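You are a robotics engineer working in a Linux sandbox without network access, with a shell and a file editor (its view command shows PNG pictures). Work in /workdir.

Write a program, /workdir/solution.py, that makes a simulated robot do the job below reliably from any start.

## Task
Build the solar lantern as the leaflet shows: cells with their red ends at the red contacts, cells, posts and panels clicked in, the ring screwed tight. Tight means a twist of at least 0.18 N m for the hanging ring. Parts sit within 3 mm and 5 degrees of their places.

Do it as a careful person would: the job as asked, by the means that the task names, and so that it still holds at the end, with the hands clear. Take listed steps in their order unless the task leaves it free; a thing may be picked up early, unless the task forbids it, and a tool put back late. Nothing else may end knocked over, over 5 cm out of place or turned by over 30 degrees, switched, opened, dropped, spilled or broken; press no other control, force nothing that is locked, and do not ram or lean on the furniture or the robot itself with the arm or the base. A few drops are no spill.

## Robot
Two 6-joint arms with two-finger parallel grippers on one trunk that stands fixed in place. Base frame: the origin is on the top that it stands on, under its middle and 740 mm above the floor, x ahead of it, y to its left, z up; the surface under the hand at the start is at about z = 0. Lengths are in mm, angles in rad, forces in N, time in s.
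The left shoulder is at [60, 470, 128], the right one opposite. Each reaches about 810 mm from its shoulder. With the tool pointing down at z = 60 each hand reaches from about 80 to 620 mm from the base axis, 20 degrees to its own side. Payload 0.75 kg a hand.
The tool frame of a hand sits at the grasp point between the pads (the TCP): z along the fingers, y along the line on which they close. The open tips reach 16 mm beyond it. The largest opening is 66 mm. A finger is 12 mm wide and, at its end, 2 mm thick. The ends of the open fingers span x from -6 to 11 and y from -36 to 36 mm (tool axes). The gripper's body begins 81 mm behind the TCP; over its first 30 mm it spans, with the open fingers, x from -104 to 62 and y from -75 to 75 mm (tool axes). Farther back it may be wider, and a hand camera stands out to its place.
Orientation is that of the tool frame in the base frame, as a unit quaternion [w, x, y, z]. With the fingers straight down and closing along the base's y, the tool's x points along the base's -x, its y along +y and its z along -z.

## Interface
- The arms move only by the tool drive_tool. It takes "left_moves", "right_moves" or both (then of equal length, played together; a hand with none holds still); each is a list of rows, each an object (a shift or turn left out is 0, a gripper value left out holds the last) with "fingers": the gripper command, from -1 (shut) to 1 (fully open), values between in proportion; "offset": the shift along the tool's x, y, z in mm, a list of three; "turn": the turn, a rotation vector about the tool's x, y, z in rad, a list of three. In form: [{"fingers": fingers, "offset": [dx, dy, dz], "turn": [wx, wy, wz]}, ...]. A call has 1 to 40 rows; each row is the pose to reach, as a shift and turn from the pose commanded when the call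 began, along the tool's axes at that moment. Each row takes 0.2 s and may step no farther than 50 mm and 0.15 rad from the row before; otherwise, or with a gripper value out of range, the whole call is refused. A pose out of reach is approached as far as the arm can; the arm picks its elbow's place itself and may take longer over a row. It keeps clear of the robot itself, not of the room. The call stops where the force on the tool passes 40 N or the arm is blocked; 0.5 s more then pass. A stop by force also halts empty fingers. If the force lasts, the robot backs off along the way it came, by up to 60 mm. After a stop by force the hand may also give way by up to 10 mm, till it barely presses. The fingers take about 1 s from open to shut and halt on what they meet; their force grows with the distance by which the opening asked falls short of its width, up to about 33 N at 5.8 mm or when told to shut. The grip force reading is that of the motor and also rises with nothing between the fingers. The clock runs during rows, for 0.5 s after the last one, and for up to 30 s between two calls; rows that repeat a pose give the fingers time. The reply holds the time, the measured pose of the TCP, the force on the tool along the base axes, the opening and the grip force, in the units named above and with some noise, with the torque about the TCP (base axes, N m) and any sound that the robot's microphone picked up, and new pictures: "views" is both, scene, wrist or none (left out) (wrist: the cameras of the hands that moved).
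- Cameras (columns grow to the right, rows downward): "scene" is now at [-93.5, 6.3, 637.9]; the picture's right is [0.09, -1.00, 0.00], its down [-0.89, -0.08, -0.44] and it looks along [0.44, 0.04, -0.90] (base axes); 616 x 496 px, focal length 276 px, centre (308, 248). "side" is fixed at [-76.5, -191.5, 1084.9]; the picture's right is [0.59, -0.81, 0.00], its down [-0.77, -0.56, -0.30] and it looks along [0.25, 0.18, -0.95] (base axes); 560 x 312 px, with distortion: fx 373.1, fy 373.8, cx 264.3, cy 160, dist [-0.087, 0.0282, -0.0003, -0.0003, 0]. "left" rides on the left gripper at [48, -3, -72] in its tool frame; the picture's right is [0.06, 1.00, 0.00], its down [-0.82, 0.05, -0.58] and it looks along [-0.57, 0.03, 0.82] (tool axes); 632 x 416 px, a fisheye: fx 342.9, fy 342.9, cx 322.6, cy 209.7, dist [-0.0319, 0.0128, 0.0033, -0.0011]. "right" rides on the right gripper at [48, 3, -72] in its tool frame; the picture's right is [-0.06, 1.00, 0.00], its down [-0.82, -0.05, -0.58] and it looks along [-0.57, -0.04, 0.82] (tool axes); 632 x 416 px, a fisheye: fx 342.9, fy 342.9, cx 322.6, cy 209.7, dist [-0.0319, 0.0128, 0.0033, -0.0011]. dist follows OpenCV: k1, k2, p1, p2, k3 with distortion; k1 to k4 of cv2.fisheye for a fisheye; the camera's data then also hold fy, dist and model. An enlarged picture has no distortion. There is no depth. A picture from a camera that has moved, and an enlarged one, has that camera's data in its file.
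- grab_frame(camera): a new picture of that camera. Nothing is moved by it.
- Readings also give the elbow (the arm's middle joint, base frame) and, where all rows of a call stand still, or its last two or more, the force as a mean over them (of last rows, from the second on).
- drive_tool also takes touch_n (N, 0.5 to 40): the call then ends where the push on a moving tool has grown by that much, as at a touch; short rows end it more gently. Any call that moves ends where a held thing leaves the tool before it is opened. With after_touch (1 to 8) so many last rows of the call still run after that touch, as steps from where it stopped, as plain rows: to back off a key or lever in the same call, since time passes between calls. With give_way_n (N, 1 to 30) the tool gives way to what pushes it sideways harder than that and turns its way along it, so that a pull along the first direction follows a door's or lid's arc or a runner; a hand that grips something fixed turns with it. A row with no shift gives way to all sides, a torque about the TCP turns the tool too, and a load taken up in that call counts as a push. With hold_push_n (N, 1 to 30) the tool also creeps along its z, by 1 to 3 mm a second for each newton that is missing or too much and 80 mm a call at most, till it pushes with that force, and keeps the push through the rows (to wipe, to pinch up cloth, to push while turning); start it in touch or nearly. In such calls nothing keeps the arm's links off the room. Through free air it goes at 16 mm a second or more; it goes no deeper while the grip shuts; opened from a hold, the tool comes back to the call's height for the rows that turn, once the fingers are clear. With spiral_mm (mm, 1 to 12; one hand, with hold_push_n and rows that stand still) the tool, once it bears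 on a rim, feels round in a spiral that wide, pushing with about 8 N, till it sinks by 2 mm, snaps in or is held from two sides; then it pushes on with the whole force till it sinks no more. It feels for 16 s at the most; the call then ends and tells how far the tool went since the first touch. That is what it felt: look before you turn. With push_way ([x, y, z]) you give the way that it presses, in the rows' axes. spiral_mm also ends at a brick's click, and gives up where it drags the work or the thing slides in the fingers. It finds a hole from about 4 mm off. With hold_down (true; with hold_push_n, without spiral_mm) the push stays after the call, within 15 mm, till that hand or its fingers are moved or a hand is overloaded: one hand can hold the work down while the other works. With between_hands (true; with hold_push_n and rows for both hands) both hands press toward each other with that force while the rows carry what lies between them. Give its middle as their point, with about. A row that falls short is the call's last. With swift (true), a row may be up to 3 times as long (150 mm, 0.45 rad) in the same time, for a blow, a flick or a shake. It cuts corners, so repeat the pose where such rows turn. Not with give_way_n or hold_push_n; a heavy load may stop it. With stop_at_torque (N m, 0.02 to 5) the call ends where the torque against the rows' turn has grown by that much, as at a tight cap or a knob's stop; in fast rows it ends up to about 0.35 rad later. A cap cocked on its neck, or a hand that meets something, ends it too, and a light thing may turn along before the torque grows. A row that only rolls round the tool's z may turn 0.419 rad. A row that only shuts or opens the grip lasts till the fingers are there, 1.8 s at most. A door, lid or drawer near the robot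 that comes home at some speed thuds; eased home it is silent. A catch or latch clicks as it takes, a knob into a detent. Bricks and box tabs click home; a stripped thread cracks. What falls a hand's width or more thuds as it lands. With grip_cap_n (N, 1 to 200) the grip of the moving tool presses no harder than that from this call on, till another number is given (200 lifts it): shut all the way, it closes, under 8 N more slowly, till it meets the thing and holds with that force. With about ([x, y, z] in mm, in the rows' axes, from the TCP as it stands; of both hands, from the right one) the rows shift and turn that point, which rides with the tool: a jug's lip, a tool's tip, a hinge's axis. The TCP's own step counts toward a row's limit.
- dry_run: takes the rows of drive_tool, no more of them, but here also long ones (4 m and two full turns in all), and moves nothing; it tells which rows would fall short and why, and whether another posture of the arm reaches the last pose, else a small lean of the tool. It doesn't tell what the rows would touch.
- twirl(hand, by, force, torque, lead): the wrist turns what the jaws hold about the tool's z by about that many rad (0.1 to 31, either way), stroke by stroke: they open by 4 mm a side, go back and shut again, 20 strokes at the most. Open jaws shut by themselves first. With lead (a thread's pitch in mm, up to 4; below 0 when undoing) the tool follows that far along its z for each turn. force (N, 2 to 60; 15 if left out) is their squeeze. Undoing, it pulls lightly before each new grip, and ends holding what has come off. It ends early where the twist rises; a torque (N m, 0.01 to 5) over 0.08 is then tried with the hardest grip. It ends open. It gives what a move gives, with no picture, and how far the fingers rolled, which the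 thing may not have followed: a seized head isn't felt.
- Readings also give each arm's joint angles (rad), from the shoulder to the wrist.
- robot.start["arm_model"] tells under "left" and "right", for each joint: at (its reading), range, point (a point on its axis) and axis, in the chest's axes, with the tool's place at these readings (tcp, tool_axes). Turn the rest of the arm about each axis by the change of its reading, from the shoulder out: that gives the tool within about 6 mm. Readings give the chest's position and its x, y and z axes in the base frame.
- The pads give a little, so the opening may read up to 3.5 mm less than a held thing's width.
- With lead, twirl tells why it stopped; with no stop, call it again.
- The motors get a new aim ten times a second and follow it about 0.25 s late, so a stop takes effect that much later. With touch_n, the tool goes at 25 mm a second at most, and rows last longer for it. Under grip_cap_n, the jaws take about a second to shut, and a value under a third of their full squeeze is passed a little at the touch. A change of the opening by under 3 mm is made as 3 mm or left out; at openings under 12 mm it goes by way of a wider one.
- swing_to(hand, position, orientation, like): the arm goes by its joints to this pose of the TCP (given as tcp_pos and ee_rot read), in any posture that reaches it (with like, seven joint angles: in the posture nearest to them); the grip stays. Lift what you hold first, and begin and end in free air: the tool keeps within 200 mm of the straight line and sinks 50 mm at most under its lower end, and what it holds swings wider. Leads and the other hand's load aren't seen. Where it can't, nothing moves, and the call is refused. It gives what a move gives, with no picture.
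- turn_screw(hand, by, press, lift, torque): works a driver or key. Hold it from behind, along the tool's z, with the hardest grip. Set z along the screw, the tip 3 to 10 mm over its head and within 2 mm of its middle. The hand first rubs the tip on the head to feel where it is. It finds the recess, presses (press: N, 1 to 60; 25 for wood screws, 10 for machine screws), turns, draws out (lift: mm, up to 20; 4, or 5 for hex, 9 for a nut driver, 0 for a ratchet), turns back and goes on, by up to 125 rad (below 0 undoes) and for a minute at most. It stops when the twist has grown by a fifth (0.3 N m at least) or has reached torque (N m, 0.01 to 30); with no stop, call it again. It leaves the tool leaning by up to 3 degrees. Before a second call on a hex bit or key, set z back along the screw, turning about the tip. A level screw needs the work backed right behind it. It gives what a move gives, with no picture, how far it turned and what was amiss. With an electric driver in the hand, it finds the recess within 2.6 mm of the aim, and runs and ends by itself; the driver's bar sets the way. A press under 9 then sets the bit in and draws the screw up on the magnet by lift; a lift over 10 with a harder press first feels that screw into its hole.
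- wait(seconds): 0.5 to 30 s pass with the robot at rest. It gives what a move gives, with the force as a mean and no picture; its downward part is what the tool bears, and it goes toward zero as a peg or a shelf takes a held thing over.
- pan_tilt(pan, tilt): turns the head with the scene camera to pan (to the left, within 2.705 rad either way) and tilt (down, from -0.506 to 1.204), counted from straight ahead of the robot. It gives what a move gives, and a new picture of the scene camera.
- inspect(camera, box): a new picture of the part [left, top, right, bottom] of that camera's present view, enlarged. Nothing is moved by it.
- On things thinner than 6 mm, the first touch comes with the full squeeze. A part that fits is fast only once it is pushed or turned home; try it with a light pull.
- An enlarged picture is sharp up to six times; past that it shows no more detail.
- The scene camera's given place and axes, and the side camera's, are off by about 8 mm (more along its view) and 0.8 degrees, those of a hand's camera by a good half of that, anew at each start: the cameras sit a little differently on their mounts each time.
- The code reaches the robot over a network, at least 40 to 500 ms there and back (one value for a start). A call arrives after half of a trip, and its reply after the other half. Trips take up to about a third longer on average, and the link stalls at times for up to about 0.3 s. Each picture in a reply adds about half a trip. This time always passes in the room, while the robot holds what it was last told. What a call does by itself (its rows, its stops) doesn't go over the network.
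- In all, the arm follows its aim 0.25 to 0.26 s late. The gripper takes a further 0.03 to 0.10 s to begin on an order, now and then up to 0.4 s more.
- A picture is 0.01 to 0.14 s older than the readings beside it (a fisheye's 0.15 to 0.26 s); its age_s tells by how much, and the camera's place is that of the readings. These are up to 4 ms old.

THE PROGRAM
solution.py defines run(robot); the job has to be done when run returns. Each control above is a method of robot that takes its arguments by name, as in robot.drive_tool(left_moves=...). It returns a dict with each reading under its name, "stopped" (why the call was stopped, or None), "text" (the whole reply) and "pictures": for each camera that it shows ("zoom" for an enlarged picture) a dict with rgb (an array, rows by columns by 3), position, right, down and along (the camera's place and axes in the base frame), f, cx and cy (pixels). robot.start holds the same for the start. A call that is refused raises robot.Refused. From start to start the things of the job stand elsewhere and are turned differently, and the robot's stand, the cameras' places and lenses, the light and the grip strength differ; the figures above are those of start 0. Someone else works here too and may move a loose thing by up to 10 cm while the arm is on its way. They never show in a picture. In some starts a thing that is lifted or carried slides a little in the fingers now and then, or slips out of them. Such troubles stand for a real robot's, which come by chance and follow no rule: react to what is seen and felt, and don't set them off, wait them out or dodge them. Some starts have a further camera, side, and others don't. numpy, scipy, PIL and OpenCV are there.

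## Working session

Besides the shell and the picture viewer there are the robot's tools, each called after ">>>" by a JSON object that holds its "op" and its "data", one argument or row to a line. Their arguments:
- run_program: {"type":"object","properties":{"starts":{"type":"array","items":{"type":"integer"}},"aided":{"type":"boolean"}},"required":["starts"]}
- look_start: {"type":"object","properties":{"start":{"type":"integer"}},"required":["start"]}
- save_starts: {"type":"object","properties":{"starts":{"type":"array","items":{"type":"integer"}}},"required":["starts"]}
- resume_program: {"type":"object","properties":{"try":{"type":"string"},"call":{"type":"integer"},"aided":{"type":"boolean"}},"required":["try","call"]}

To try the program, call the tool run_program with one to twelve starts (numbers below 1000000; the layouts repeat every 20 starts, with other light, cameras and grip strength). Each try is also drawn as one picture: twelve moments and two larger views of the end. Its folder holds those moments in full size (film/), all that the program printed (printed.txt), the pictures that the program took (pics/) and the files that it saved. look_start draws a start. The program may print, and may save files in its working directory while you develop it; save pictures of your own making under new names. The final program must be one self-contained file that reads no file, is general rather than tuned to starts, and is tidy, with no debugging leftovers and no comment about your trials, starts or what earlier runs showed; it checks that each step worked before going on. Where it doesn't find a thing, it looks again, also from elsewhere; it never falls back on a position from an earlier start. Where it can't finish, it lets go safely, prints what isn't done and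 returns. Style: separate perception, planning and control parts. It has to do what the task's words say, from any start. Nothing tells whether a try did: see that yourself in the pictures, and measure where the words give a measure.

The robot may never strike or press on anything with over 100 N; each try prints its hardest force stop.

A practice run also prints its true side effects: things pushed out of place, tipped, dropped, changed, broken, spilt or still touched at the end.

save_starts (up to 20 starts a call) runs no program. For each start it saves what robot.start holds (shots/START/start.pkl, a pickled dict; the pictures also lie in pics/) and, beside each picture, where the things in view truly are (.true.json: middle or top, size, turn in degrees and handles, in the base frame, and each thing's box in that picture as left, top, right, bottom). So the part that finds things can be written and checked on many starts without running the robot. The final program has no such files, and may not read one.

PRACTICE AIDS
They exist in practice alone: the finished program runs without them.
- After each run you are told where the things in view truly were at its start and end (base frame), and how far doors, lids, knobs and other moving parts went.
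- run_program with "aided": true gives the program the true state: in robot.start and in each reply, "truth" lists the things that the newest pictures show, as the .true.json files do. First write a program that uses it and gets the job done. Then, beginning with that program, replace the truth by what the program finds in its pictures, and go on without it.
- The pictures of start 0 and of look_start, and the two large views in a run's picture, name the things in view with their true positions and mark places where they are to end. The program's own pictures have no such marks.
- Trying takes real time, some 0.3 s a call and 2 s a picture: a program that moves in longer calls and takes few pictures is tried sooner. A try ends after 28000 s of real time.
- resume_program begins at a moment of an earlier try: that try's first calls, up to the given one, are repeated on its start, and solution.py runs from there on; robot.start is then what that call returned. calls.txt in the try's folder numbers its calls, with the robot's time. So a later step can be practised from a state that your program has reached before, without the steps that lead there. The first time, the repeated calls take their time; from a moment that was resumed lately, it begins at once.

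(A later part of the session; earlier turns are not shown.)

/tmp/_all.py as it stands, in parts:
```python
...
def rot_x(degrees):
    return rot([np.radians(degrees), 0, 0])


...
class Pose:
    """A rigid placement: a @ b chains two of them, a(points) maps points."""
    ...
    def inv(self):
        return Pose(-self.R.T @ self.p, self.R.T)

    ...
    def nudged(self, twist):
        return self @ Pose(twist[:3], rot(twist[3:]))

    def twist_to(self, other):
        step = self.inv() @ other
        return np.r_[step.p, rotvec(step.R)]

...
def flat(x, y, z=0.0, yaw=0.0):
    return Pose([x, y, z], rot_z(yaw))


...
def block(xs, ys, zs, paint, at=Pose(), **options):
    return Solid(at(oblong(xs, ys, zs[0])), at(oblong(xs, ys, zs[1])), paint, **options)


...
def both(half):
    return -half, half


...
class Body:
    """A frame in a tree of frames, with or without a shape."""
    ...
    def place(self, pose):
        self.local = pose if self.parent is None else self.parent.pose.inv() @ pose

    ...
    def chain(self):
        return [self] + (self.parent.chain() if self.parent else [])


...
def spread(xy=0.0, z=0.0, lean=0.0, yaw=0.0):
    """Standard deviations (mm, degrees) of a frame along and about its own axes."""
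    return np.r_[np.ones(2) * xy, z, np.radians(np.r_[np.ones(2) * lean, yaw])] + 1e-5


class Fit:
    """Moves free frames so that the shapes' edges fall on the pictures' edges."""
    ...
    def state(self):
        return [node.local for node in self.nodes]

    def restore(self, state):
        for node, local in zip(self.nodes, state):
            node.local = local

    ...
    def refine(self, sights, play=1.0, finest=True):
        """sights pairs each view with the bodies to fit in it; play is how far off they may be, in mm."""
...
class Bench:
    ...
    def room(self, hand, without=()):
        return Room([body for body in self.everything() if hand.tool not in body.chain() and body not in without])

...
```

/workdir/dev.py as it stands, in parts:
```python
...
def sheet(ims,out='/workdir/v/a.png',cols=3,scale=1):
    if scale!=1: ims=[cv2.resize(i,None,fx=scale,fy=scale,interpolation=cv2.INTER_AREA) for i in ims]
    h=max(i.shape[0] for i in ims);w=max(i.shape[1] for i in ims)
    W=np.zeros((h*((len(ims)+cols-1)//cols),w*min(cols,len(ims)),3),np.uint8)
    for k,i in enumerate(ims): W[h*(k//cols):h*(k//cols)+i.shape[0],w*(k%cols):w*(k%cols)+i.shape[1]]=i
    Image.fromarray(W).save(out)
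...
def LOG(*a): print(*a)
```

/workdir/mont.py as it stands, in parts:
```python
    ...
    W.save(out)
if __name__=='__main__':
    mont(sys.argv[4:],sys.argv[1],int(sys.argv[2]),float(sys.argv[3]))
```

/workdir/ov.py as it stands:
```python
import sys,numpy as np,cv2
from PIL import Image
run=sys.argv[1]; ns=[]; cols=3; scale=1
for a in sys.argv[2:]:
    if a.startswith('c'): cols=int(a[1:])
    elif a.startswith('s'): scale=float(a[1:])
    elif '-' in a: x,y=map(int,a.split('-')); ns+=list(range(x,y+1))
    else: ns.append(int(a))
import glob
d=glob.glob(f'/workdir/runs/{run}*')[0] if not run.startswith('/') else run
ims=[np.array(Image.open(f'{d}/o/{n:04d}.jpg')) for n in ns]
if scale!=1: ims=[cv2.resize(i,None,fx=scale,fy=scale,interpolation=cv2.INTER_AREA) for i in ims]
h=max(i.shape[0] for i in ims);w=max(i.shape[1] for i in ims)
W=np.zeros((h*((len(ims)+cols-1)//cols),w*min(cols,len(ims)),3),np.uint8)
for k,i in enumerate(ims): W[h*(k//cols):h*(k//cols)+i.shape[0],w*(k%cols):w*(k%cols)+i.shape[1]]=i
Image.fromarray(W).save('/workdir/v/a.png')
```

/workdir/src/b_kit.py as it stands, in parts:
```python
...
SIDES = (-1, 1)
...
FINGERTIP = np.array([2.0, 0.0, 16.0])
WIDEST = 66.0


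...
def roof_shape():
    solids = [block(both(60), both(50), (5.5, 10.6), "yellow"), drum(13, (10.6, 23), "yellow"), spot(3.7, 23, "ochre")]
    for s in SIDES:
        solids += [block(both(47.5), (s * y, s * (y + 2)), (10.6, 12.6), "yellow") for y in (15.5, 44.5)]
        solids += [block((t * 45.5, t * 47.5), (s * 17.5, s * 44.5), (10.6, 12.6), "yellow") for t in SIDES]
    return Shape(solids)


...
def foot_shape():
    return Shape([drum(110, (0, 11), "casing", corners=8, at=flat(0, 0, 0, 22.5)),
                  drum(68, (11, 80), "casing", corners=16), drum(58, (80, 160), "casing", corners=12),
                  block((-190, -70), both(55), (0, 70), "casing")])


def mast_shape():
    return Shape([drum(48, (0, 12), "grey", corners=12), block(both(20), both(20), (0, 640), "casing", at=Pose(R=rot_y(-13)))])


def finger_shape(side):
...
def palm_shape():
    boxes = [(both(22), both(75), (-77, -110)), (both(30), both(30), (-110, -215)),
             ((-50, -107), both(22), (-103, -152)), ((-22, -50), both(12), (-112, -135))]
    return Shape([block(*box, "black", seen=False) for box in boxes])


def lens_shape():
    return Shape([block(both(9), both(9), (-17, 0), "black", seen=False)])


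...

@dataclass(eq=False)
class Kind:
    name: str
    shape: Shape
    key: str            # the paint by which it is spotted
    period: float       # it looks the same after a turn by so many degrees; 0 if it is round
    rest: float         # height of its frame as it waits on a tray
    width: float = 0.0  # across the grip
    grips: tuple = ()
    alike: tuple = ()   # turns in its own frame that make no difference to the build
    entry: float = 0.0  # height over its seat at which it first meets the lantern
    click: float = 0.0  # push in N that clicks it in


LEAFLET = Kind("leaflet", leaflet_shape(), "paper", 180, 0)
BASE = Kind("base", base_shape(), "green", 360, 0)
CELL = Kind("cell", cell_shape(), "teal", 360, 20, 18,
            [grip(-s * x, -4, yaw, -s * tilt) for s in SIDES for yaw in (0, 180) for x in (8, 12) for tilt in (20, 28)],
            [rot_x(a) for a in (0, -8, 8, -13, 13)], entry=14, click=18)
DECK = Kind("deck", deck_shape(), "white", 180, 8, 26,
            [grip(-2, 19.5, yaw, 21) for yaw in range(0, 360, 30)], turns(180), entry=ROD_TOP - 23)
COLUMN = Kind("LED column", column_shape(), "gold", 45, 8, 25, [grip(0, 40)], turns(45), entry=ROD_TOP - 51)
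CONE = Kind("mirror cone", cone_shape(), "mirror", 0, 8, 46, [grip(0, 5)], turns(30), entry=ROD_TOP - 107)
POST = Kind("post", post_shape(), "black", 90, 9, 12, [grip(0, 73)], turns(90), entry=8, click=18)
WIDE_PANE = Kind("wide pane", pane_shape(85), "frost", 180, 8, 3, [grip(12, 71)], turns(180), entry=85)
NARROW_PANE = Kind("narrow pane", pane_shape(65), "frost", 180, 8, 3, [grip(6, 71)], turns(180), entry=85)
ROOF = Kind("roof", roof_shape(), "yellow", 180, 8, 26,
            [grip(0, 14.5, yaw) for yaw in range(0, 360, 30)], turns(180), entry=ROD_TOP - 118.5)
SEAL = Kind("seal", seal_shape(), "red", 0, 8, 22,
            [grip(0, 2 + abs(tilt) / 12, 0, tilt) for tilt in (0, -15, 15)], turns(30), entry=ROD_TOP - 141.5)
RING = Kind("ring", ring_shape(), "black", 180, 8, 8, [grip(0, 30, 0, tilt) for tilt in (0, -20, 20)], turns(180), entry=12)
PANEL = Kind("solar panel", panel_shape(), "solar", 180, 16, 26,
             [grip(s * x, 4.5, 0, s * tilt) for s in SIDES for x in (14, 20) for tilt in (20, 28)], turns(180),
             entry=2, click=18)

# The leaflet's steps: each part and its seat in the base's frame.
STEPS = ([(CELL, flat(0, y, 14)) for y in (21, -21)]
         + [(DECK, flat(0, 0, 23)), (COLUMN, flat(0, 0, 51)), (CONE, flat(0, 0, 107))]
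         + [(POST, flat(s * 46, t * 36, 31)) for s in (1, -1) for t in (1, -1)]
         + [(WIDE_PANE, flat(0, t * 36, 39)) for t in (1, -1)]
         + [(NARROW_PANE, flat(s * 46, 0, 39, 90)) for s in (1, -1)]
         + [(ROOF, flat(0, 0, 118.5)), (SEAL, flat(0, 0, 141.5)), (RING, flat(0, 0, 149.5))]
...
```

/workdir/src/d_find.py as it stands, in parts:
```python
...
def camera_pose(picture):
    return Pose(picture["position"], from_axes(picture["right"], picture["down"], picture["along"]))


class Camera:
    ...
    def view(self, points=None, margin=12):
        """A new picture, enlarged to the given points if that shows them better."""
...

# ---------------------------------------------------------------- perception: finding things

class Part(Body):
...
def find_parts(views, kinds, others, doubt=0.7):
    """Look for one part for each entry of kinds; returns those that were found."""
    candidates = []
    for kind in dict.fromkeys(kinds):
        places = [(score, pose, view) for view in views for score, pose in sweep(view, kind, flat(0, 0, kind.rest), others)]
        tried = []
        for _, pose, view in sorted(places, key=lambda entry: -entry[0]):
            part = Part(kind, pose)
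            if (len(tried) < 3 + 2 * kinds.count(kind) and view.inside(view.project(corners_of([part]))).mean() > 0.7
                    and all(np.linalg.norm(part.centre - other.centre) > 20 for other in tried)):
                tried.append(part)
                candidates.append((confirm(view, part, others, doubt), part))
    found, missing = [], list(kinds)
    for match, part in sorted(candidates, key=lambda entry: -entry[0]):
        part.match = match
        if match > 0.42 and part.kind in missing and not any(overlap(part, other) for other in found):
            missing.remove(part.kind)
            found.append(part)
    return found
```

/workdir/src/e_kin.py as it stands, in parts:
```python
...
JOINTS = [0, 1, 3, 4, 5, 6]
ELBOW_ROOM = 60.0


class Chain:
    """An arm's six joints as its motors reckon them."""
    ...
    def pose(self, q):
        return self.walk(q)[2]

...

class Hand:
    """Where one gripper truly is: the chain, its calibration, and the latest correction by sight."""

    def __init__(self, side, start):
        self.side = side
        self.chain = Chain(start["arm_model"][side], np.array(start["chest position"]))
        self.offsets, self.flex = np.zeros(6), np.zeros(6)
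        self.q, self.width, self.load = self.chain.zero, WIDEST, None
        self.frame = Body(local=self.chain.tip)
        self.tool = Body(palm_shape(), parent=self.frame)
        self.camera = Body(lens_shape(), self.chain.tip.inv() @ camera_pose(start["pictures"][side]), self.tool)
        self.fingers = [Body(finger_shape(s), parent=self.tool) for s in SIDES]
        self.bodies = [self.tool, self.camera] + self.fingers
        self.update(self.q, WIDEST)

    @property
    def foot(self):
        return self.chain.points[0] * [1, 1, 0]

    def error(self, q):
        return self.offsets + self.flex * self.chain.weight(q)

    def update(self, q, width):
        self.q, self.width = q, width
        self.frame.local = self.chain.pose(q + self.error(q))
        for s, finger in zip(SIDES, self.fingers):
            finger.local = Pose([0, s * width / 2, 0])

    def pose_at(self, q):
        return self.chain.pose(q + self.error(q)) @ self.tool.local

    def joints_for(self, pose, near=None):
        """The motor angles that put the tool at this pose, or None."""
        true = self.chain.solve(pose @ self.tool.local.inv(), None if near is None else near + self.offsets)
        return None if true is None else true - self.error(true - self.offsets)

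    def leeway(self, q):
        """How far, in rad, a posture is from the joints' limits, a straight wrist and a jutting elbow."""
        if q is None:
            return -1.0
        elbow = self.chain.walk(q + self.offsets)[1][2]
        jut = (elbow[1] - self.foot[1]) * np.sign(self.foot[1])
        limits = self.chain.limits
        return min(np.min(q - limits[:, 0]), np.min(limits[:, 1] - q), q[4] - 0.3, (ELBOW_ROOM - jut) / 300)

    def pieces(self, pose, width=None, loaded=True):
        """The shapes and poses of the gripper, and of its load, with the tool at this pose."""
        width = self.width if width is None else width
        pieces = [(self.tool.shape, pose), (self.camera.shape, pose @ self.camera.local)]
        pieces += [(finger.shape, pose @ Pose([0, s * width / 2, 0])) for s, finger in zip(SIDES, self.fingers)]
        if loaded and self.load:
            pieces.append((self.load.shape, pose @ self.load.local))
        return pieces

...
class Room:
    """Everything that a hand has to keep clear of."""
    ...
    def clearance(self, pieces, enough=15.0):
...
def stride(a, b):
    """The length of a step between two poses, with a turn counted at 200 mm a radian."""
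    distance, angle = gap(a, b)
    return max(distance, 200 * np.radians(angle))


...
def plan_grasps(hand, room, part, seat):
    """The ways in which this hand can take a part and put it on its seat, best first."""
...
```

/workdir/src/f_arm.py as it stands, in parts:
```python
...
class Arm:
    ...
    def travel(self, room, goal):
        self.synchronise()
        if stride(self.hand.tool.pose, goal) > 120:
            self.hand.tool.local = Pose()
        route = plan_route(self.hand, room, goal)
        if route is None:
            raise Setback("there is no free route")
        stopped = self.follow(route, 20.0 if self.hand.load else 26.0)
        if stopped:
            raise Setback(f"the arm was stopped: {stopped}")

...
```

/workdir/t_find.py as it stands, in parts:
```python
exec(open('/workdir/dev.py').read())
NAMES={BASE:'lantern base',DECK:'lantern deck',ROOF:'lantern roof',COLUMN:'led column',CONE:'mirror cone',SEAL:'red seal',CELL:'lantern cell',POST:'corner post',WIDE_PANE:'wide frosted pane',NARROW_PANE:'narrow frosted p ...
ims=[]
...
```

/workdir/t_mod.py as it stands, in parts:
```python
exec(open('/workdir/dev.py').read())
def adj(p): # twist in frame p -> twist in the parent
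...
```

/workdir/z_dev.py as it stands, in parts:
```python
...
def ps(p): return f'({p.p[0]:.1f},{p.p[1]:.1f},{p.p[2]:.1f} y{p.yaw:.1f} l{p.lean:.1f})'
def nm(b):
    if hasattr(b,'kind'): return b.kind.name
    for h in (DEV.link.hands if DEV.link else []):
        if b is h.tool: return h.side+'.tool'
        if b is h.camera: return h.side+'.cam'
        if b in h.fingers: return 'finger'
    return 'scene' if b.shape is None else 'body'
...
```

```bash
cd /workdir
python3 - <<'E'
s=open('src/e_kin.py').read()
a=s.index('class Hand:'); b=s.index('    def leeway')
s=s[:a]+'''class Hand:
    """Where one gripper truly is: its chain, with the joints' offsets that were found by sight."""

    def __init__(self, side, start):
        self.side = side
        self.chain = Chain(start["arm_model"][side], np.array(start["chest position"]))
        self.offsets = np.zeros(6)
        self.q, self.width, self.load = self.chain.zero, WIDEST, None
        self.tool = Body(palm_shape())
        self.camera = Body(lens_shape(), self.chain.tip.inv() @ camera_pose(start["pictures"][side]), self.tool)
        self.fingers = [Body(finger_shape(s), parent=self.tool) for s in SIDES]
        self.pinch = Body(local=PINCH, parent=self.tool)
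        self.bodies = [self.tool, self.camera] + self.fingers
        self.update(self.q, WIDEST)

    @property
    def foot(self):
        return self.chain.points[0] * [1, 1, 0]

    @property
    def grip(self):
        """The tool's pose in the frame of the part that it holds."""
        return (self.pinch.local @ self.load.local).inv()

    def update(self, q, width):
        self.q, self.width = q, width
        self.tool.local = self.pose_at(q)
        for s, finger in zip(SIDES, self.fingers):
            finger.local = Pose([0, s * width / 2, 0])

    def pose_at(self, q):
        return self.chain.pose(q + self.offsets)

    def joints_for(self, pose, near=None):
        """The motor angles that put the tool at this pose, or None."""
        true = self.chain.solve(pose, None if near is None else near + self.offsets)
        return None if true is None else true - self.offsets

'''+s[b:]
s=s.replace("pieces.append((self.load.shape, pose @ self.load.local))","pieces.append((self.load.shape, pose @ self.grip.inv()))")
open('src/e_kin.py','w').write(s)
s=open('src/f_arm.py').read()
s=s.replace("""        if stride(self.hand.tool.pose, goal) > 120:
            self.hand.tool.local = Pose()
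""","")
open('src/f_arm.py','w').write(s)
s=open('src/b_kit.py').read()
s=s.replace("WIDEST = 66.0\n","PINCH = Pose([2.0, 0.0, 10.0])\nWIDEST = 66.0\n")
s=s.replace("""        solids += [block(both(47.5), (s * y, s * (y + 2)), (10.6, 12.6), "yellow") for y in (15.5, 44.5)]
        solids += [block((t * 45.5, t * 47.5), (s * 17.5, s * 44.5), (10.6, 12.6), "yellow") for t in SIDES]""",
"""        rims = [(both(47.5), (s * y, s * (y + 2))) for y in (15.5, 44.5)]
        rims += [((t * 45.5, t * 47.5), (s * 17.5, s * 44.5)) for t in SIDES]
        solids += [block(*rim, (10.6, 12.6), "yellow", seen=False) for rim in rims]""")
open('src/b_kit.py','w').write(s)
s=open('src/d_find.py').read()
a=s.index('@dataclass\nclass Sighting'); b=s.index('# ---------------------------------------------------------------- perception: finding things')
s=s[:a]+'''@dataclass
class Sighting:
    """A landmark's pose in a camera's frame; hand is None for the scene camera."""
    hand: object
    q: np.ndarray
    landmark: Body
    seen: Pose
    whitening: np.ndarray


class Calibration:
    """Finds the joints' offsets and the cameras' mounts from sightings of things that lie flat."""

    def __init__(self, hands, scene):
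        self.hands, self.scene = hands, scene
        self.given = [hand.camera.local for hand in hands] + [scene.local]
        self.values = np.zeros(30)
        self.sightings, self.tips = [], []

    def add(self, hand, view, landmark, others):
        """Fit a landmark that is closely placed already, and keep what the view says of it."""
        fit = Fit({landmark: spread(30, 30, 4, 4)}, others)
        before = fit.state()
        fit.refine([(view, [landmark])], 0.8)
        covariance = fit.covariance + np.diag(spread(0.25, 0.35, 0.2, 0.08) ** 2)
        self.sightings.append(Sighting(hand, hand and hand.q, landmark, view.camera.pose.inv() @ landmark.pose,
                                       np.linalg.cholesky(np.linalg.inv(covariance)).T))
        fit.restore(before)

    def add_fingers(self, hand):
        """Keep where the hand's camera, as it is mounted now, sees the fingertips."""
        tips = FINGERTIP + [[0, s * WIDEST / 2, 0] for s in SIDES]
        self.tips.append((hand, tips, hand.camera.local.inv()(tips)))

    def apply(self, values):
        for hand, given, own in zip(self.hands, self.given, values[:24].reshape(2, 12)):
            hand.offsets, hand.camera.local = own[:6], given.nudged(own[6:])
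        self.scene.local = self.given[2].nudged(values[24:30])

    def solve(self):
        """Returns each sighting's miss, in standard deviations."""
        landmarks = list({s.landmark: None for s in self.sightings})
        starts = [flat(*part.pose.p[:2], part.kind.rest, part.pose.yaw) for part in landmarks]
        arm = np.r_[np.full(6, 0.04), spread(4, 5, 0.5, 0.5)]
        scale = np.r_[arm, arm, spread(8, 14, 0.9, 0.9), np.tile([60, 60, 0.3], len(starts))]

        def misses(scaled):
            values = scaled * scale
            self.apply(values)
            for landmark, start, (x, y, yaw) in zip(landmarks, starts, values[30:].reshape(-1, 3)):
                landmark.place(start.nudged([x, y, 0, 0, 0, yaw]))
            rows = []
            for s in self.sightings:
                eye = s.hand.pose_at(s.q) @ s.hand.camera.local if s.hand else self.scene.pose
                rows.append(s.whitening @ s.landmark.pose.twist_to(eye @ s.seen))
            rows += [(hand.camera.local(seen) - tips).ravel() / 0.3 for hand, tips, seen in self.tips]
            return np.concatenate(rows + [scaled])

        result = least_squares(misses, np.r_[self.values, np.zeros(3 * len(starts))] / scale,
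                               loss="soft_l1", f_scale=2.0, max_nfev=20, ftol=1e-3)
        rest = misses(result.x)
        self.values = (result.x * scale)[:30]
        for hand in self.hands:
            hand.update(hand.q, hand.width)
        return np.linalg.norm(rest[:6 * len(self.sightings)].reshape(-1, 6), axis=1) / np.sqrt(6)


'''+s[b:]
s=s.replace("        part.match = match\n","")
open('src/d_find.py','w').write(s)
E
cat > t_plan.py <<'E'
exec(open('/workdir/dev.py').read())
NAMES={BASE:'lantern base',DECK:'lantern deck',ROOF:'lantern roof',COLUMN:'led column',CONE:'mirror cone',SEAL:'red seal',CELL:'lantern cell',POST:'corner post',WIDE_PANE:'wide frosted pane',NARROW_PANE:'narrow frosted pane',RING:'ring',PANEL:'panel'}
def world(st):
    S=pickle.load(open(f'shots/{st}/start.pkl','rb')); T=json.load(open(glob.glob(f'shots/{st}/pics/*scene.true.json')[0])); T=T['things'] if isinstance(T,dict) else T
    T=T+[dict(name='ring',centre=[75,-330,0],yaw=-90),dict(name='panel',centre=[22,-192,0],yaw=-90),dict(name='panel',centre=[22,-308,0],yaw=-90)]
    parts=[Part(k,flat(*x['centre'][:2],k.rest,x['yaw'])) for k in NAMES for x in T if x['name']==NAMES[k]]
    return [Hand(s,S) for s in('left','right')],parts
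if __name__=='__main__':
  for st in map(int,sys.argv[1:]):
    hands,parts=world(st); base=parts[0]; fix=[Body(foot_shape(),Pose(h.foot)) for h in hands]+[Body(mast_shape(),flat(22,0))]
    print('start',st,ps(base.pose),len(parts))
    for kind,seat in STEPS:
        t=time.time(); part=min([p for p in parts if p.kind is kind and p.parent is None],key=lambda p:abs(p.pose.p[1]))
        h=hands[int(part.pose.p[1]<0)]; room=Room([p for p in parts+fix if p is not part])
        G=plan_grasps(h,room,part,base.pose@seat)
        if G:
            g=G[0]; a,b=part.pose@g.take@g.grip,base.pose@seat@g.put@g.grip
            print(f'  {kind.name:12}{len(G):2} m{g.merit:.1f} grip{kind.grips.index(g.grip)} take {ps(a)} c{room.clearance(h.pieces(a,kind.width+12)):.1f} l{h.leeway(h.joints_for(a)):.2f} put {ps(b)} c{room.clearance(h.pieces(b,kind.width+4)):.1f} l{h.leeway(h.joints_for(b)):.2f} {time.time()-t:.1f}s')
        else: print('  NONE',kind.name)
        part.parent=base; part.local=seat
E
python3 t_plan.py 0 2
```

```text
start 0 (192.0,-27.0,0.0 y-71.0 l0.0) 19
  NONE cell
  NONE cell
  deck        12 m6.8 grip10 take (106.6,-209.1,43.2 y30.0 l159.0) c15.0 l0.47 put (190.8,-28.4,58.2 y-131.0 l159.0) c5.0 l0.42 0.3s
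  LED column   1 m7.2 grip0 take (256.4,-328.6,64.0 y-135.0 l180.0) c15.0 l0.19 put (192.9,-25.2,107.0 y-116.0 l180.0) c10.9 l0.75 0.1s
  mirror cone  1 m6.9 grip0 take (196.7,-329.0,29.0 y-150.0 l180.0) c13.0 l0.14 put (192.4,-25.0,128.0 y-101.0 l180.0) c12.0 l0.74 0.1s
  post         1 m7.4 grip0 take (133.0,199.0,98.0 y91.0 l180.0) c15.0 l0.24 put (241.7,-60.7,120.0 y109.0 l180.0) c14.0 l0.38 0.0s
  post         1 m6.7 grip0 take (133.0,249.0,98.0 y91.0 l180.0) c15.0 l0.09 put (173.6,-84.1,120.0 y109.0 l180.0) c14.0 l0.34 0.1s
  NONE post
  NONE post
  wide pane    1 m5.8 grip0 take (213.2,322.0,95.0 y-89.0 l180.0) c15.0 l0.07 put (222.8,-5.8,126.0 y109.0 l180.0) c3.8 l0.69 0.0s
  wide pane    1 m6.3 grip0 take (272.8,343.0,95.0 y91.0 l180.0) c15.0 l0.17 put (154.7,-29.3,126.0 y109.0 l180.0) c3.8 l0.66 0.0s
  NONE narrow pane
  narrow pane  1 m7.5 grip0 take (273.9,227.0,95.0 y91.0 l180.0) c15.0 l0.34 put (180.8,17.8,126.0 y19.0 l180.0) c13.1 l0.76 0.0s
  roof        12 m7.6 grip5 take (231.0,-208.3,38.5 y-120.0 l180.0) c15.0 l0.42 put (192.4,-25.0,149.0 y-101.0 l180.0) c11.4 l0.73 0.2s
  seal         2 m5.7 grip1 take (133.0,-324.7,26.2 y-120.0 l165.0) c9.9 l0.21 put (190.0,-21.3,159.7 y-71.0 l165.0) c1.9 l0.40 0.2s
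  ring         1 m6.9 grip1 take (75.0,-322.6,52.4 y-90.0 l160.0) c15.0 l0.16 put (194.4,-34.0,193.9 y109.0 l160.0) c15.0 l0.52 0.0s
  NONE solar panel
  NONE solar panel
start 2 (216.0,5.0,0.0 y-110.0 l0.0) 19
  cell         1 m4.6 grip13 take (35.3,207.7,29.1 y85.8 l151.0) c7.0 l0.64 put (229.8,-18.4,23.2 y70.0 l152.0) c0.5 l0.13 0.5s
  cell         1 m5.4 grip13 take (31.7,317.7,29.1 y94.2 l151.0) c8.8 l0.38 put (190.4,-4.1,23.2 y70.0 l152.0) c0.5 l0.29 0.6s
  deck        12 m6.8 grip7 take (104.1,-208.4,43.2 y120.0 l159.0) c15.0 l0.36 put (216.3,3.2,58.2 y-80.0 l159.0) c5.0 l0.50 0.3s
  LED column   1 m7.2 grip0 take (256.4,-328.6,64.0 y-135.0 l180.0) c15.0 l0.19 put (216.7,6.9,107.0 y-110.0 l180.0) c11.1 l0.68 0.1s
  mirror cone  1 m6.9 grip0 take (196.7,-329.0,29.0 y-150.0 l180.0) c13.0 l0.14 put (216.7,6.9,128.0 y-110.0 l180.0) c12.0 l0.69 0.1s
  post         1 m7.2 grip0 take (114.0,204.0,98.0 y90.0 l180.0) c15.0 l0.21 put (233.4,-52.4,120.0 y70.0 l180.0) c14.0 l0.45 0.1s
  NONE post
  NONE post
  NONE post
  NONE wide pane
  wide pane    1 m6.1 grip0 take (254.0,347.0,95.0 y90.0 l180.0) c15.0 l0.13 put (185.6,26.7,126.0 y70.0 l180.0) c3.8 l0.73 0.0s
  narrow pane  1 m7.3 grip0 take (195.0,230.0,95.0 y90.0 l180.0) c15.0 l0.23 put (196.5,-36.9,126.0 y160.0 l180.0) c13.1 l0.59 0.0s
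  narrow pane  1 m7.6 grip0 take (255.0,231.0,95.0 y90.0 l180.0) c15.0 l0.31 put (228.0,49.6,126.0 y160.0 l180.0) c13.1 l0.69 0.0s
  roof        12 m7.6 grip0 take (230.0,-208.0,38.5 y-90.0 l180.0) c15.0 l0.41 put (216.7,6.9,149.0 y-110.0 l180.0) c11.6 l0.66 0.2s
  seal         2 m5.6 grip1 take (133.0,-324.7,26.2 y-120.0 l165.0) c9.9 l0.21 put (210.3,7.1,159.7 y-20.0 l165.0) c1.9 l0.60 0.2s
  NONE ring
  NONE solar panel
  NONE solar panel
```

```bash
cd /workdir && python3 - <<'E'
s=open('src/e_kin.py').read()
s=s.replace("ELBOW_ROOM = 60.0\n","ELBOW_LIMIT = -530.0    # a wall stands to the right of the work top\n")
s=s.replace("""        jut = (elbow[1] - self.foot[1]) * np.sign(self.foot[1])
""","").replace("(ELBOW_ROOM - jut) / 300","(elbow[1] - ELBOW_LIMIT) / 300").replace("a straight wrist and a jutting elbow","a straight wrist and the wall")
open('src/e_kin.py','w').write(s)
E
cat > t_why.py <<'E'
__name__='x'; exec(open('/workdir/t_plan.py').read())
def why(h,bodies,pose,width):
    q=h.joints_for(pose)
    if q is None: return 'reach'
    worst=min((Room([b]).clearance([p]),nm(b),i) for b in bodies for i,p in enumerate(h.pieces(pose,width)))
    return f'lee {h.leeway(q):.2f} q{q} c {worst[0]:.1f} {worst[1]} {["palm","lens","f","f"][worst[2]]}'
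hands,parts=world(int(sys.argv[1])); base=parts[0]; fix=[Body(foot_shape(),Pose(h.foot)) for h in hands]+[Body(mast_shape(),flat(22,0))]
print(hands[0].chain.limits.T)
for i,(kind,seat) in enumerate(STEPS):
    part=min([p for p in parts if p.kind is kind and p.parent is None],key=lambda p:abs(p.pose.p[1])); h=hands[int(part.pose.p[1]<0)]
    if str(i) in sys.argv[2:]:
        B=[p for p in parts+fix if p is not part]
        for gi,g in enumerate(kind.grips):
            for R in kind.alike[:2]:
                print(kind.name,gi,'take',why(h,B,part.pose@Pose(R=R)@g,kind.width+12),'| put',why(h,B,base.pose@seat@Pose(R=R)@g,kind.width+4))
    part.parent=base; part.local=seat
E
python3 t_why.py 0 16 ; python3 t_why.py 2 15;  python3 t_plan.py 0 | grep NONE
```

```text
[[-3.05 -1.82  0.03 -3.05 -1.83 -3.05]
 [ 3.05  1.22  3.11  3.05  2.2   3.05]]
solar panel 0 take lee 0.63 q[1.67 0.25 1.98 0.04 1.27 0.08] c -1.9 body palm | put lee 0.20 q[ 1.33  0.8   0.63 -0.21  2.   -0.63] c -6.5 ring f
solar panel 0 take lee 0.13 q[ 1.77 -0.27  2.62 -0.16  0.45 -2.82] c 15.0 LED column palm | put lee 0.57 q[1.09 0.22 1.59 0.28 1.1  2.23] c -6.5 ring f
solar panel 1 take lee 0.72 q[1.67 0.34 1.87 0.05 1.41 0.08] c -15.0 body palm | put reach
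solar panel 1 take lee -0.02 q[ 1.8  -0.32  2.72 -0.4   0.28 -2.55] c 15.0 LED column palm | put lee 0.52 q[1.04 0.17 1.7  0.44 0.98 2.08] c -1.0 ring f
solar panel 2 take lee 0.65 q[1.67 0.26 1.95 0.04 1.28 0.08] c -7.9 body palm | put lee 0.16 q[ 1.34  0.84  0.55 -0.21  2.04 -0.63] c -1.8 ring f
solar panel 2 take lee 0.11 q[ 1.78 -0.29  2.63 -0.16  0.46 -2.81] c 15.0 LED column palm | put lee 0.55 q[1.08 0.21 1.61 0.29 1.1  2.22] c -1.8 ring f
solar panel 3 take lee 0.74 q[1.67 0.36 1.85 0.04 1.42 0.08] c -16.5 body palm | put reach
solar panel 3 take lee -0.01 q[ 1.81 -0.34  2.74 -0.4   0.29 -2.54] c 15.0 LED column palm | put lee 0.51 q[1.03 0.16 1.72 0.45 0.98 2.07] c 0.1 roof f
solar panel 4 take lee 0.14 q[ 1.77 -0.26  2.6  -0.15  0.46  0.32] c 15.0 LED column palm | put lee 0.57 q[ 1.1   0.23  1.58  0.28  1.1  -0.9 ] c -6.9 ring f
solar panel 4 take lee -0.00 q[ 1.67  0.23  1.99  0.04  1.26 -3.06] c 15.0 LED column palm | put lee 0.22 q[ 1.33  0.78  0.67 -0.2   1.98  2.51] c -6.9 ring f
solar panel 5 take lee -0.01 q[ 1.8  -0.31  2.7  -0.38  0.29  0.56] c 15.0 LED column palm | put lee 0.52 q[ 1.05  0.18  1.69  0.44  0.98 -1.04] c -1.9 ring f
solar panel 5 take lee -0.01 q[ 1.67  0.33  1.89  0.05  1.41 -3.06] c 15.0 LED column palm | put reach
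solar panel 6 take lee 0.12 q[ 1.77 -0.28  2.62 -0.15  0.46  0.33] c 15.0 LED column palm | put lee 0.56 q[ 1.09  0.21  1.6   0.28  1.1  -0.91] c -2.7 ring f
solar panel 6 take lee -0.00 q[ 1.67  0.25  1.96  0.04  1.27 -3.06] c 15.0 LED column palm | put lee 0.18 q[ 1.33  0.82  0.6  -0.21  2.02  2.51] c -2.7 ring f
solar panel 7 take lee -0.00 q[ 1.81 -0.33  2.72 -0.38  0.3   0.58] c 15.0 LED column palm | put lee 0.51 q[ 1.04  0.17  1.71  0.44  0.98 -1.06] c 0.2 roof f
solar panel 7 take lee -0.01 q[ 1.67  0.35  1.86  0.05  1.42 -3.06] c 15.0 LED column palm | put reach
[[-3.05 -1.82  0.03 -3.05 -1.83 -3.05]
 [ 3.05  1.22  3.11  3.05  2.2   3.05]]
ring 0 take lee -0.17 q[ 1.46 -0.57  2.7  -0.    1.01 -0.11] c 15.0 LED column palm | put lee 0.49 q[ 1.25  0.54  0.9  -0.    1.7   0.03] c 15.0 LED column palm
ring 0 take lee -0.19 q[ 1.46 -0.59  2.71  0.    1.02  3.03] c -3.0 body palm | put lee -0.06 q[ 1.25  0.52  0.93 -0.    1.69 -3.11] c 15.0 LED column palm
ring 1 take lee 0.16 q[ 1.5  -0.24  2.51 -0.03  1.22 -0.06] c 15.0 LED column palm | put reach
ring 1 take lee -0.50 q[ 1.34 -0.97  2.91  0.1   0.87  2.86] c -32.5 body palm | put lee -0.05 q[ 1.26  0.23  1.43 -0.01  1.14 -3.1 ] c 15.0 LED column palm
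ring 2 take lee -0.48 q[ 1.35 -0.95  2.9   0.1   0.86 -0.27] c -9.3 body lens | put lee 0.61 q[ 1.26  0.24  1.41 -0.01  1.15  0.04] c 15.0 LED column palm
ring 2 take lee -0.03 q[ 1.5  -0.26  2.52 -0.03  1.22  3.08] c 15.0 LED column palm | put reach
  NONE cell
  NONE cell
  NONE narrow pane
  NONE solar panel
  NONE solar panel
```

```bash
cd /workdir && sed -i 's/for R in kind.alike\[:2\]:/for R in kind.alike[:int(os.environ.get("N",2))]:/; s/print(kind.name,gi,.take.,why(h,B,part.pose@Pose(R=R)@g,kind.width+12),.| put.,/print(kind.name,gi,ps(g),"" if os.environ.get("P") else why(h,B,part.pose@Pose(R=R)@g,kind.width+12),"| put",/' t_why.py && P=1 N=3 python3 t_why.py 0 0 | grep -v reach; python3 t_why.py 0 11; python3 - <<'E'
exec(open('/workdir/dev.py').read())
ims=[np.array(Image.open(f'ds/{n}.png').convert('RGB')) for n in ['panB','cellB','sealA']]
sheet(ims,cols=3)
E
```

```text
[[-3.05 -1.82  0.03 -3.05 -1.83 -3.05]
 [ 3.05  1.22  3.11  3.05  2.2   3.05]]
cell 0 (11.6,0.0,11.7 y0.0 l160.0)  | put lee -0.06 q[ 1.27  1.08  0.5   0.01  1.91 -3.11] c -3.8 base palm
cell 0 (11.6,0.0,11.7 y0.0 l160.0)  | put lee -0.06 q[1.22 1.08 0.5  0.13 1.91 3.12] c -1.3 base f
cell 0 (11.6,0.0,11.7 y0.0 l160.0)  | put lee -0.01 q[ 1.31  1.1   0.47 -0.11  1.93 -3.06] c -9.5 base palm
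cell 2 (15.6,0.0,11.7 y0.0 l160.0)  | put lee -0.06 q[ 1.27  1.14  0.39  0.01  1.96 -3.11] c -3.8 base palm
cell 2 (15.6,0.0,11.7 y0.0 l160.0)  | put lee -0.07 q[1.22 1.13 0.4  0.13 1.96 3.13] c -0.9 base f
cell 2 (15.6,0.0,11.7 y0.0 l160.0)  | put lee -0.02 q[ 1.31  1.16  0.35 -0.12  1.99 -3.07] c -13.2 base palm
cell 4 (-11.6,-0.0,11.7 y180.0 l160.0)  | put lee 0.35 q[ 1.28  0.44  1.7  -0.02  0.65  0.05] c -3.8 base palm
cell 4 (-11.6,-0.0,11.7 y180.0 l160.0)  | put lee 0.36 q[ 1.21  0.44  1.71  0.23  0.66 -0.16] c -1.1 base f
cell 4 (-11.6,-0.0,11.7 y180.0 l160.0)  | put lee 0.38 q[ 1.34  0.44  1.7  -0.26  0.68  0.25] c -9.7 base palm
cell 5 (-13.7,-0.0,11.1 y180.0 l152.0)  | put lee 0.13 q[ 1.28  0.38  1.84 -0.04  0.43  0.07] c -3.8 base palm
cell 5 (-13.7,-0.0,11.1 y180.0 l152.0)  | put lee 0.14 q[ 1.21  0.39  1.84  0.32  0.44 -0.25] c -1.9 base f
cell 5 (-13.7,-0.0,11.1 y180.0 l152.0)  | put lee 0.17 q[ 1.34  0.39  1.83 -0.39  0.47  0.38] c -11.2 base palm
cell 6 (-15.6,-0.0,11.7 y180.0 l160.0)  | put lee 0.35 q[ 1.28  0.42  1.72 -0.02  0.65  0.05] c -3.8 base palm
cell 6 (-15.6,-0.0,11.7 y180.0 l160.0)  | put lee 0.35 q[ 1.21  0.43  1.72  0.23  0.65 -0.16] c -0.9 base f
cell 6 (-15.6,-0.0,11.7 y180.0 l160.0)  | put lee 0.37 q[ 1.34  0.43  1.72 -0.27  0.67  0.26] c -13.5 base palm
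cell 7 (-17.7,0.0,11.1 y180.0 l152.0)  | put lee 0.12 q[ 1.28  0.37  1.86 -0.05  0.42  0.08] c -3.8 base palm
cell 7 (-17.7,0.0,11.1 y180.0 l152.0)  | put lee 0.14 q[ 1.21  0.38  1.86  0.33  0.44 -0.25] c -1.7 base f
cell 7 (-17.7,0.0,11.1 y180.0 l152.0)  | put lee 0.16 q[ 1.34  0.38  1.85 -0.39  0.46  0.38] c -9.3 base palm
cell 8 (-15.4,0.0,10.4 y0.0 l160.0)  | put lee -0.04 q[ 1.28  0.43  1.72 -0.02  0.64 -3.09] c -1.1 base f
cell 8 (-15.4,0.0,10.4 y0.0 l160.0)  | put lee 0.08 q[1.21 0.43 1.73 0.23 0.65 2.98] c -1.0 base f
cell 8 (-15.4,0.0,10.4 y0.0 l160.0)  | put lee 0.17 q[ 1.34  0.44  1.72 -0.27  0.67 -2.88] c -1.7 base lens
cell 9 (-17.3,0.0,9.2 y0.0 l152.0)  | put lee -0.01 q[ 1.28  0.38  1.86 -0.05  0.42 -3.06] c 0.5 base f
cell 9 (-17.3,0.0,9.2 y0.0 l152.0)  | put lee 0.13 q[1.21 0.38 1.86 0.33 0.43 2.88] c -2.2 base f
cell 9 (-17.3,0.0,9.2 y0.0 l152.0)  | put lee 0.15 q[ 1.34  0.39  1.85 -0.4   0.45 -2.75] c -1.6 base lens
cell 10 (-19.4,0.0,10.4 y0.0 l160.0)  | put lee -0.03 q[ 1.28  0.42  1.74 -0.02  0.63 -3.09] c -0.2 base f
cell 10 (-19.4,0.0,10.4 y0.0 l160.0)  | put lee 0.08 q[1.21 0.42 1.74 0.24 0.64 2.97] c -1.1 base f
cell 10 (-19.4,0.0,10.4 y0.0 l160.0)  | put lee 0.18 q[ 1.34  0.43  1.74 -0.27  0.66 -2.88] c -2.3 base lens
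cell 11 (-21.3,0.0,9.2 y0.0 l152.0)  | put lee -0.01 q[ 1.28  0.37  1.88 -0.05  0.41 -3.06] c -0.7 base f
cell 11 (-21.3,0.0,9.2 y0.0 l152.0)  | put lee 0.12 q[1.21 0.37 1.88 0.33 0.42 2.88] c -2.2 base f
cell 11 (-21.3,0.0,9.2 y0.0 l152.0)  | put lee 0.15 q[ 1.34  0.38  1.87 -0.41  0.45 -2.74] c -2.0 base lens
cell 12 (15.4,-0.0,10.4 y180.0 l160.0)  | put lee 0.09 q[1.27 1.13 0.4  0.01 1.96 0.03] c -1.2 base f
cell 12 (15.4,-0.0,10.4 y180.0 l160.0)  | put lee 0.09 q[ 1.22  1.13  0.41  0.13  1.95 -0.02] c -1.1 base f
cell 12 (15.4,-0.0,10.4 y180.0 l160.0)  | put lee 0.06 q[ 1.31  1.16  0.36 -0.12  1.98  0.07] c -4.5 base lens
[[-3.05 -1.82  0.03 -3.05 -1.83 -3.05]
 [ 3.05  1.22  3.11  3.05  2.2   3.05]]
narrow pane 0 (4.0,0.0,87.0 y0.0 l180.0) lee 0.44 q[ 1.02 -0.1   2.15  0.    1.09  2.61] c 15.0 LED column palm | put lee 0.38 q[ 1.3   0.84  0.6  -0.    1.71 -1.51] c 13.1 mirror cone f
narrow pane 0 (4.0,0.0,87.0 y0.0 l180.0) lee 0.79 q[ 1.01 -0.12  2.17 -0.    1.09 -0.55] c 15.0 LED column palm | put lee 0.38 q[1.31 0.84 0.59 0.   1.71 1.64] c 13.1 mirror cone f
```

View /workdir/v/a.png

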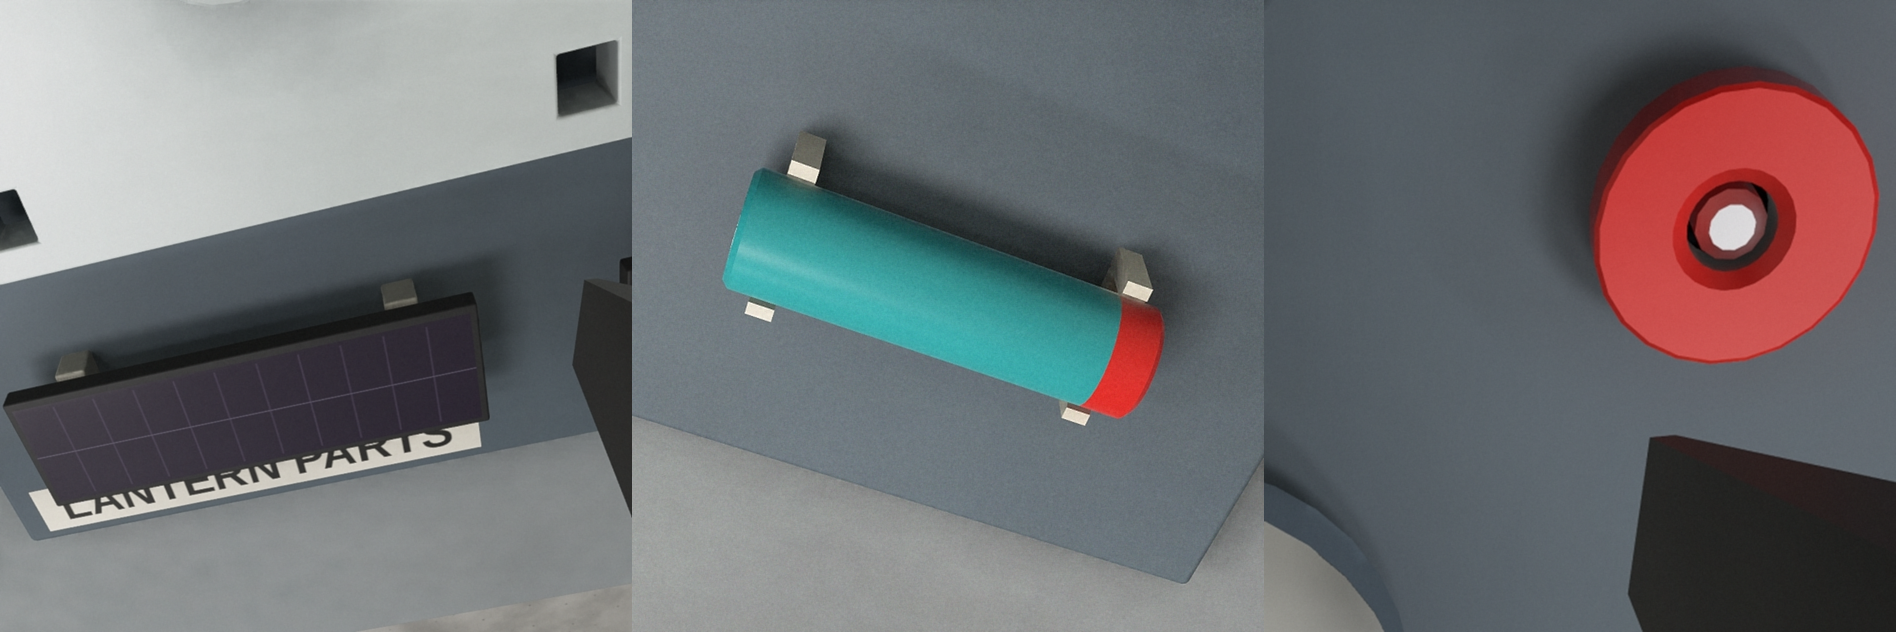

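```bash
cd /workdir && cat > t_grip.py <<'E'
__name__='x'; exec(open('/workdir/t_plan.py').read())
import itertools
hands,parts=world(0); h=hands[0]; base=Part(BASE,flat(0,0)); room=Room([base])
for fam in (1,-1):
  res=[]
  for x,z,t,r in itertools.product((8,10,12,14),(-2,-3.5),(17,20,23,26,30),(0,-2,-4,-6,2)):
    p=flat(0,21,14)@Pose(R=rot_x(r))@grip(fam*x,z,0,fam*t)
    c=[room.clearance([pc]) for pc in h.pieces(p,20.5)]
    res.append((min(c[0]-2,c[1]-1,c[2],c[3]),x,z,t,r,np.round(c,1)))
  for r in sorted(res,key=lambda r:-r[0])[:9]: print(fam,r)
E
python3 t_grip.py
```

```text
1 (np.float64(1.551307291886336), 10, -2, 23, -4, array([ 5.1, 15. ,  1.6,  3.1]))
1 (np.float64(1.3210459237789527), 8, -2, 23, -4, array([ 5.1, 15. ,  1.3,  1.5]))
1 (np.float64(1.1729425360745527), 12, -2, 20, -4, array([ 4.9, 15. ,  1.2,  2. ]))
1 (np.float64(1.124749798034558), 8, -2, 26, -4, array([ 5.3, 15. ,  1.1,  3.7]))
1 (np.float64(1.0608377828565807), 10, -3.5, 23, -4, array([ 5.1, 15. ,  1.1,  2.2]))
1 (np.float64(0.9772282239545982), 10, -2, 26, -4, array([ 5.3, 15. ,  1. ,  2.5]))
1 (np.float64(0.9416797177596834), 12, -2, 20, -6, array([ 8.9, 15. ,  0.9,  1.8]))
1 (np.float64(0.8305764147491992), 8, -3.5, 23, -4, array([ 4.9, 15. ,  0.8,  1.6]))
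1 (np.float64(0.8130431034244872), 10, -2, 23, -6, array([ 9.2, 15. ,  0.8,  3. ]))
-1 (np.float64(2.5565675266174415), 8, -2, 26, 2, array([15. ,  9. ,  2.6,  2.6]))
-1 (np.float64(2.0102439747577447), 10, -2, 23, 0, array([15. , 12.1,  2. ,  2. ]))
-1 (np.float64(1.9572214783587567), 8, -2, 26, 0, array([15. , 12.2,  2. ,  2.8]))
-1 (np.float64(1.868097159108065), 8, -3.5, 23, 2, array([15. ,  8.7,  2.6,  1.9]))
-1 (np.float64(1.8570986220351813), 8, -2, 23, -2, array([15. , 15. ,  2. ,  1.9]))
-1 (np.float64(1.7800716274231476), 8, -3.5, 23, 0, array([15. , 12. ,  2.1,  1.8]))
-1 (np.float64(1.7433697342814032), 8, -2, 23, 0, array([15. , 12.1,  2.6,  1.7]))
-1 (np.float64(1.7354786281968968), 10, -2, 23, 2, array([15. ,  8.8,  2.2,  1.7]))
-1 (np.float64(1.735478628196895), 10, -2, 23, -2, array([15. , 15. ,  1.7,  2.2]))
```

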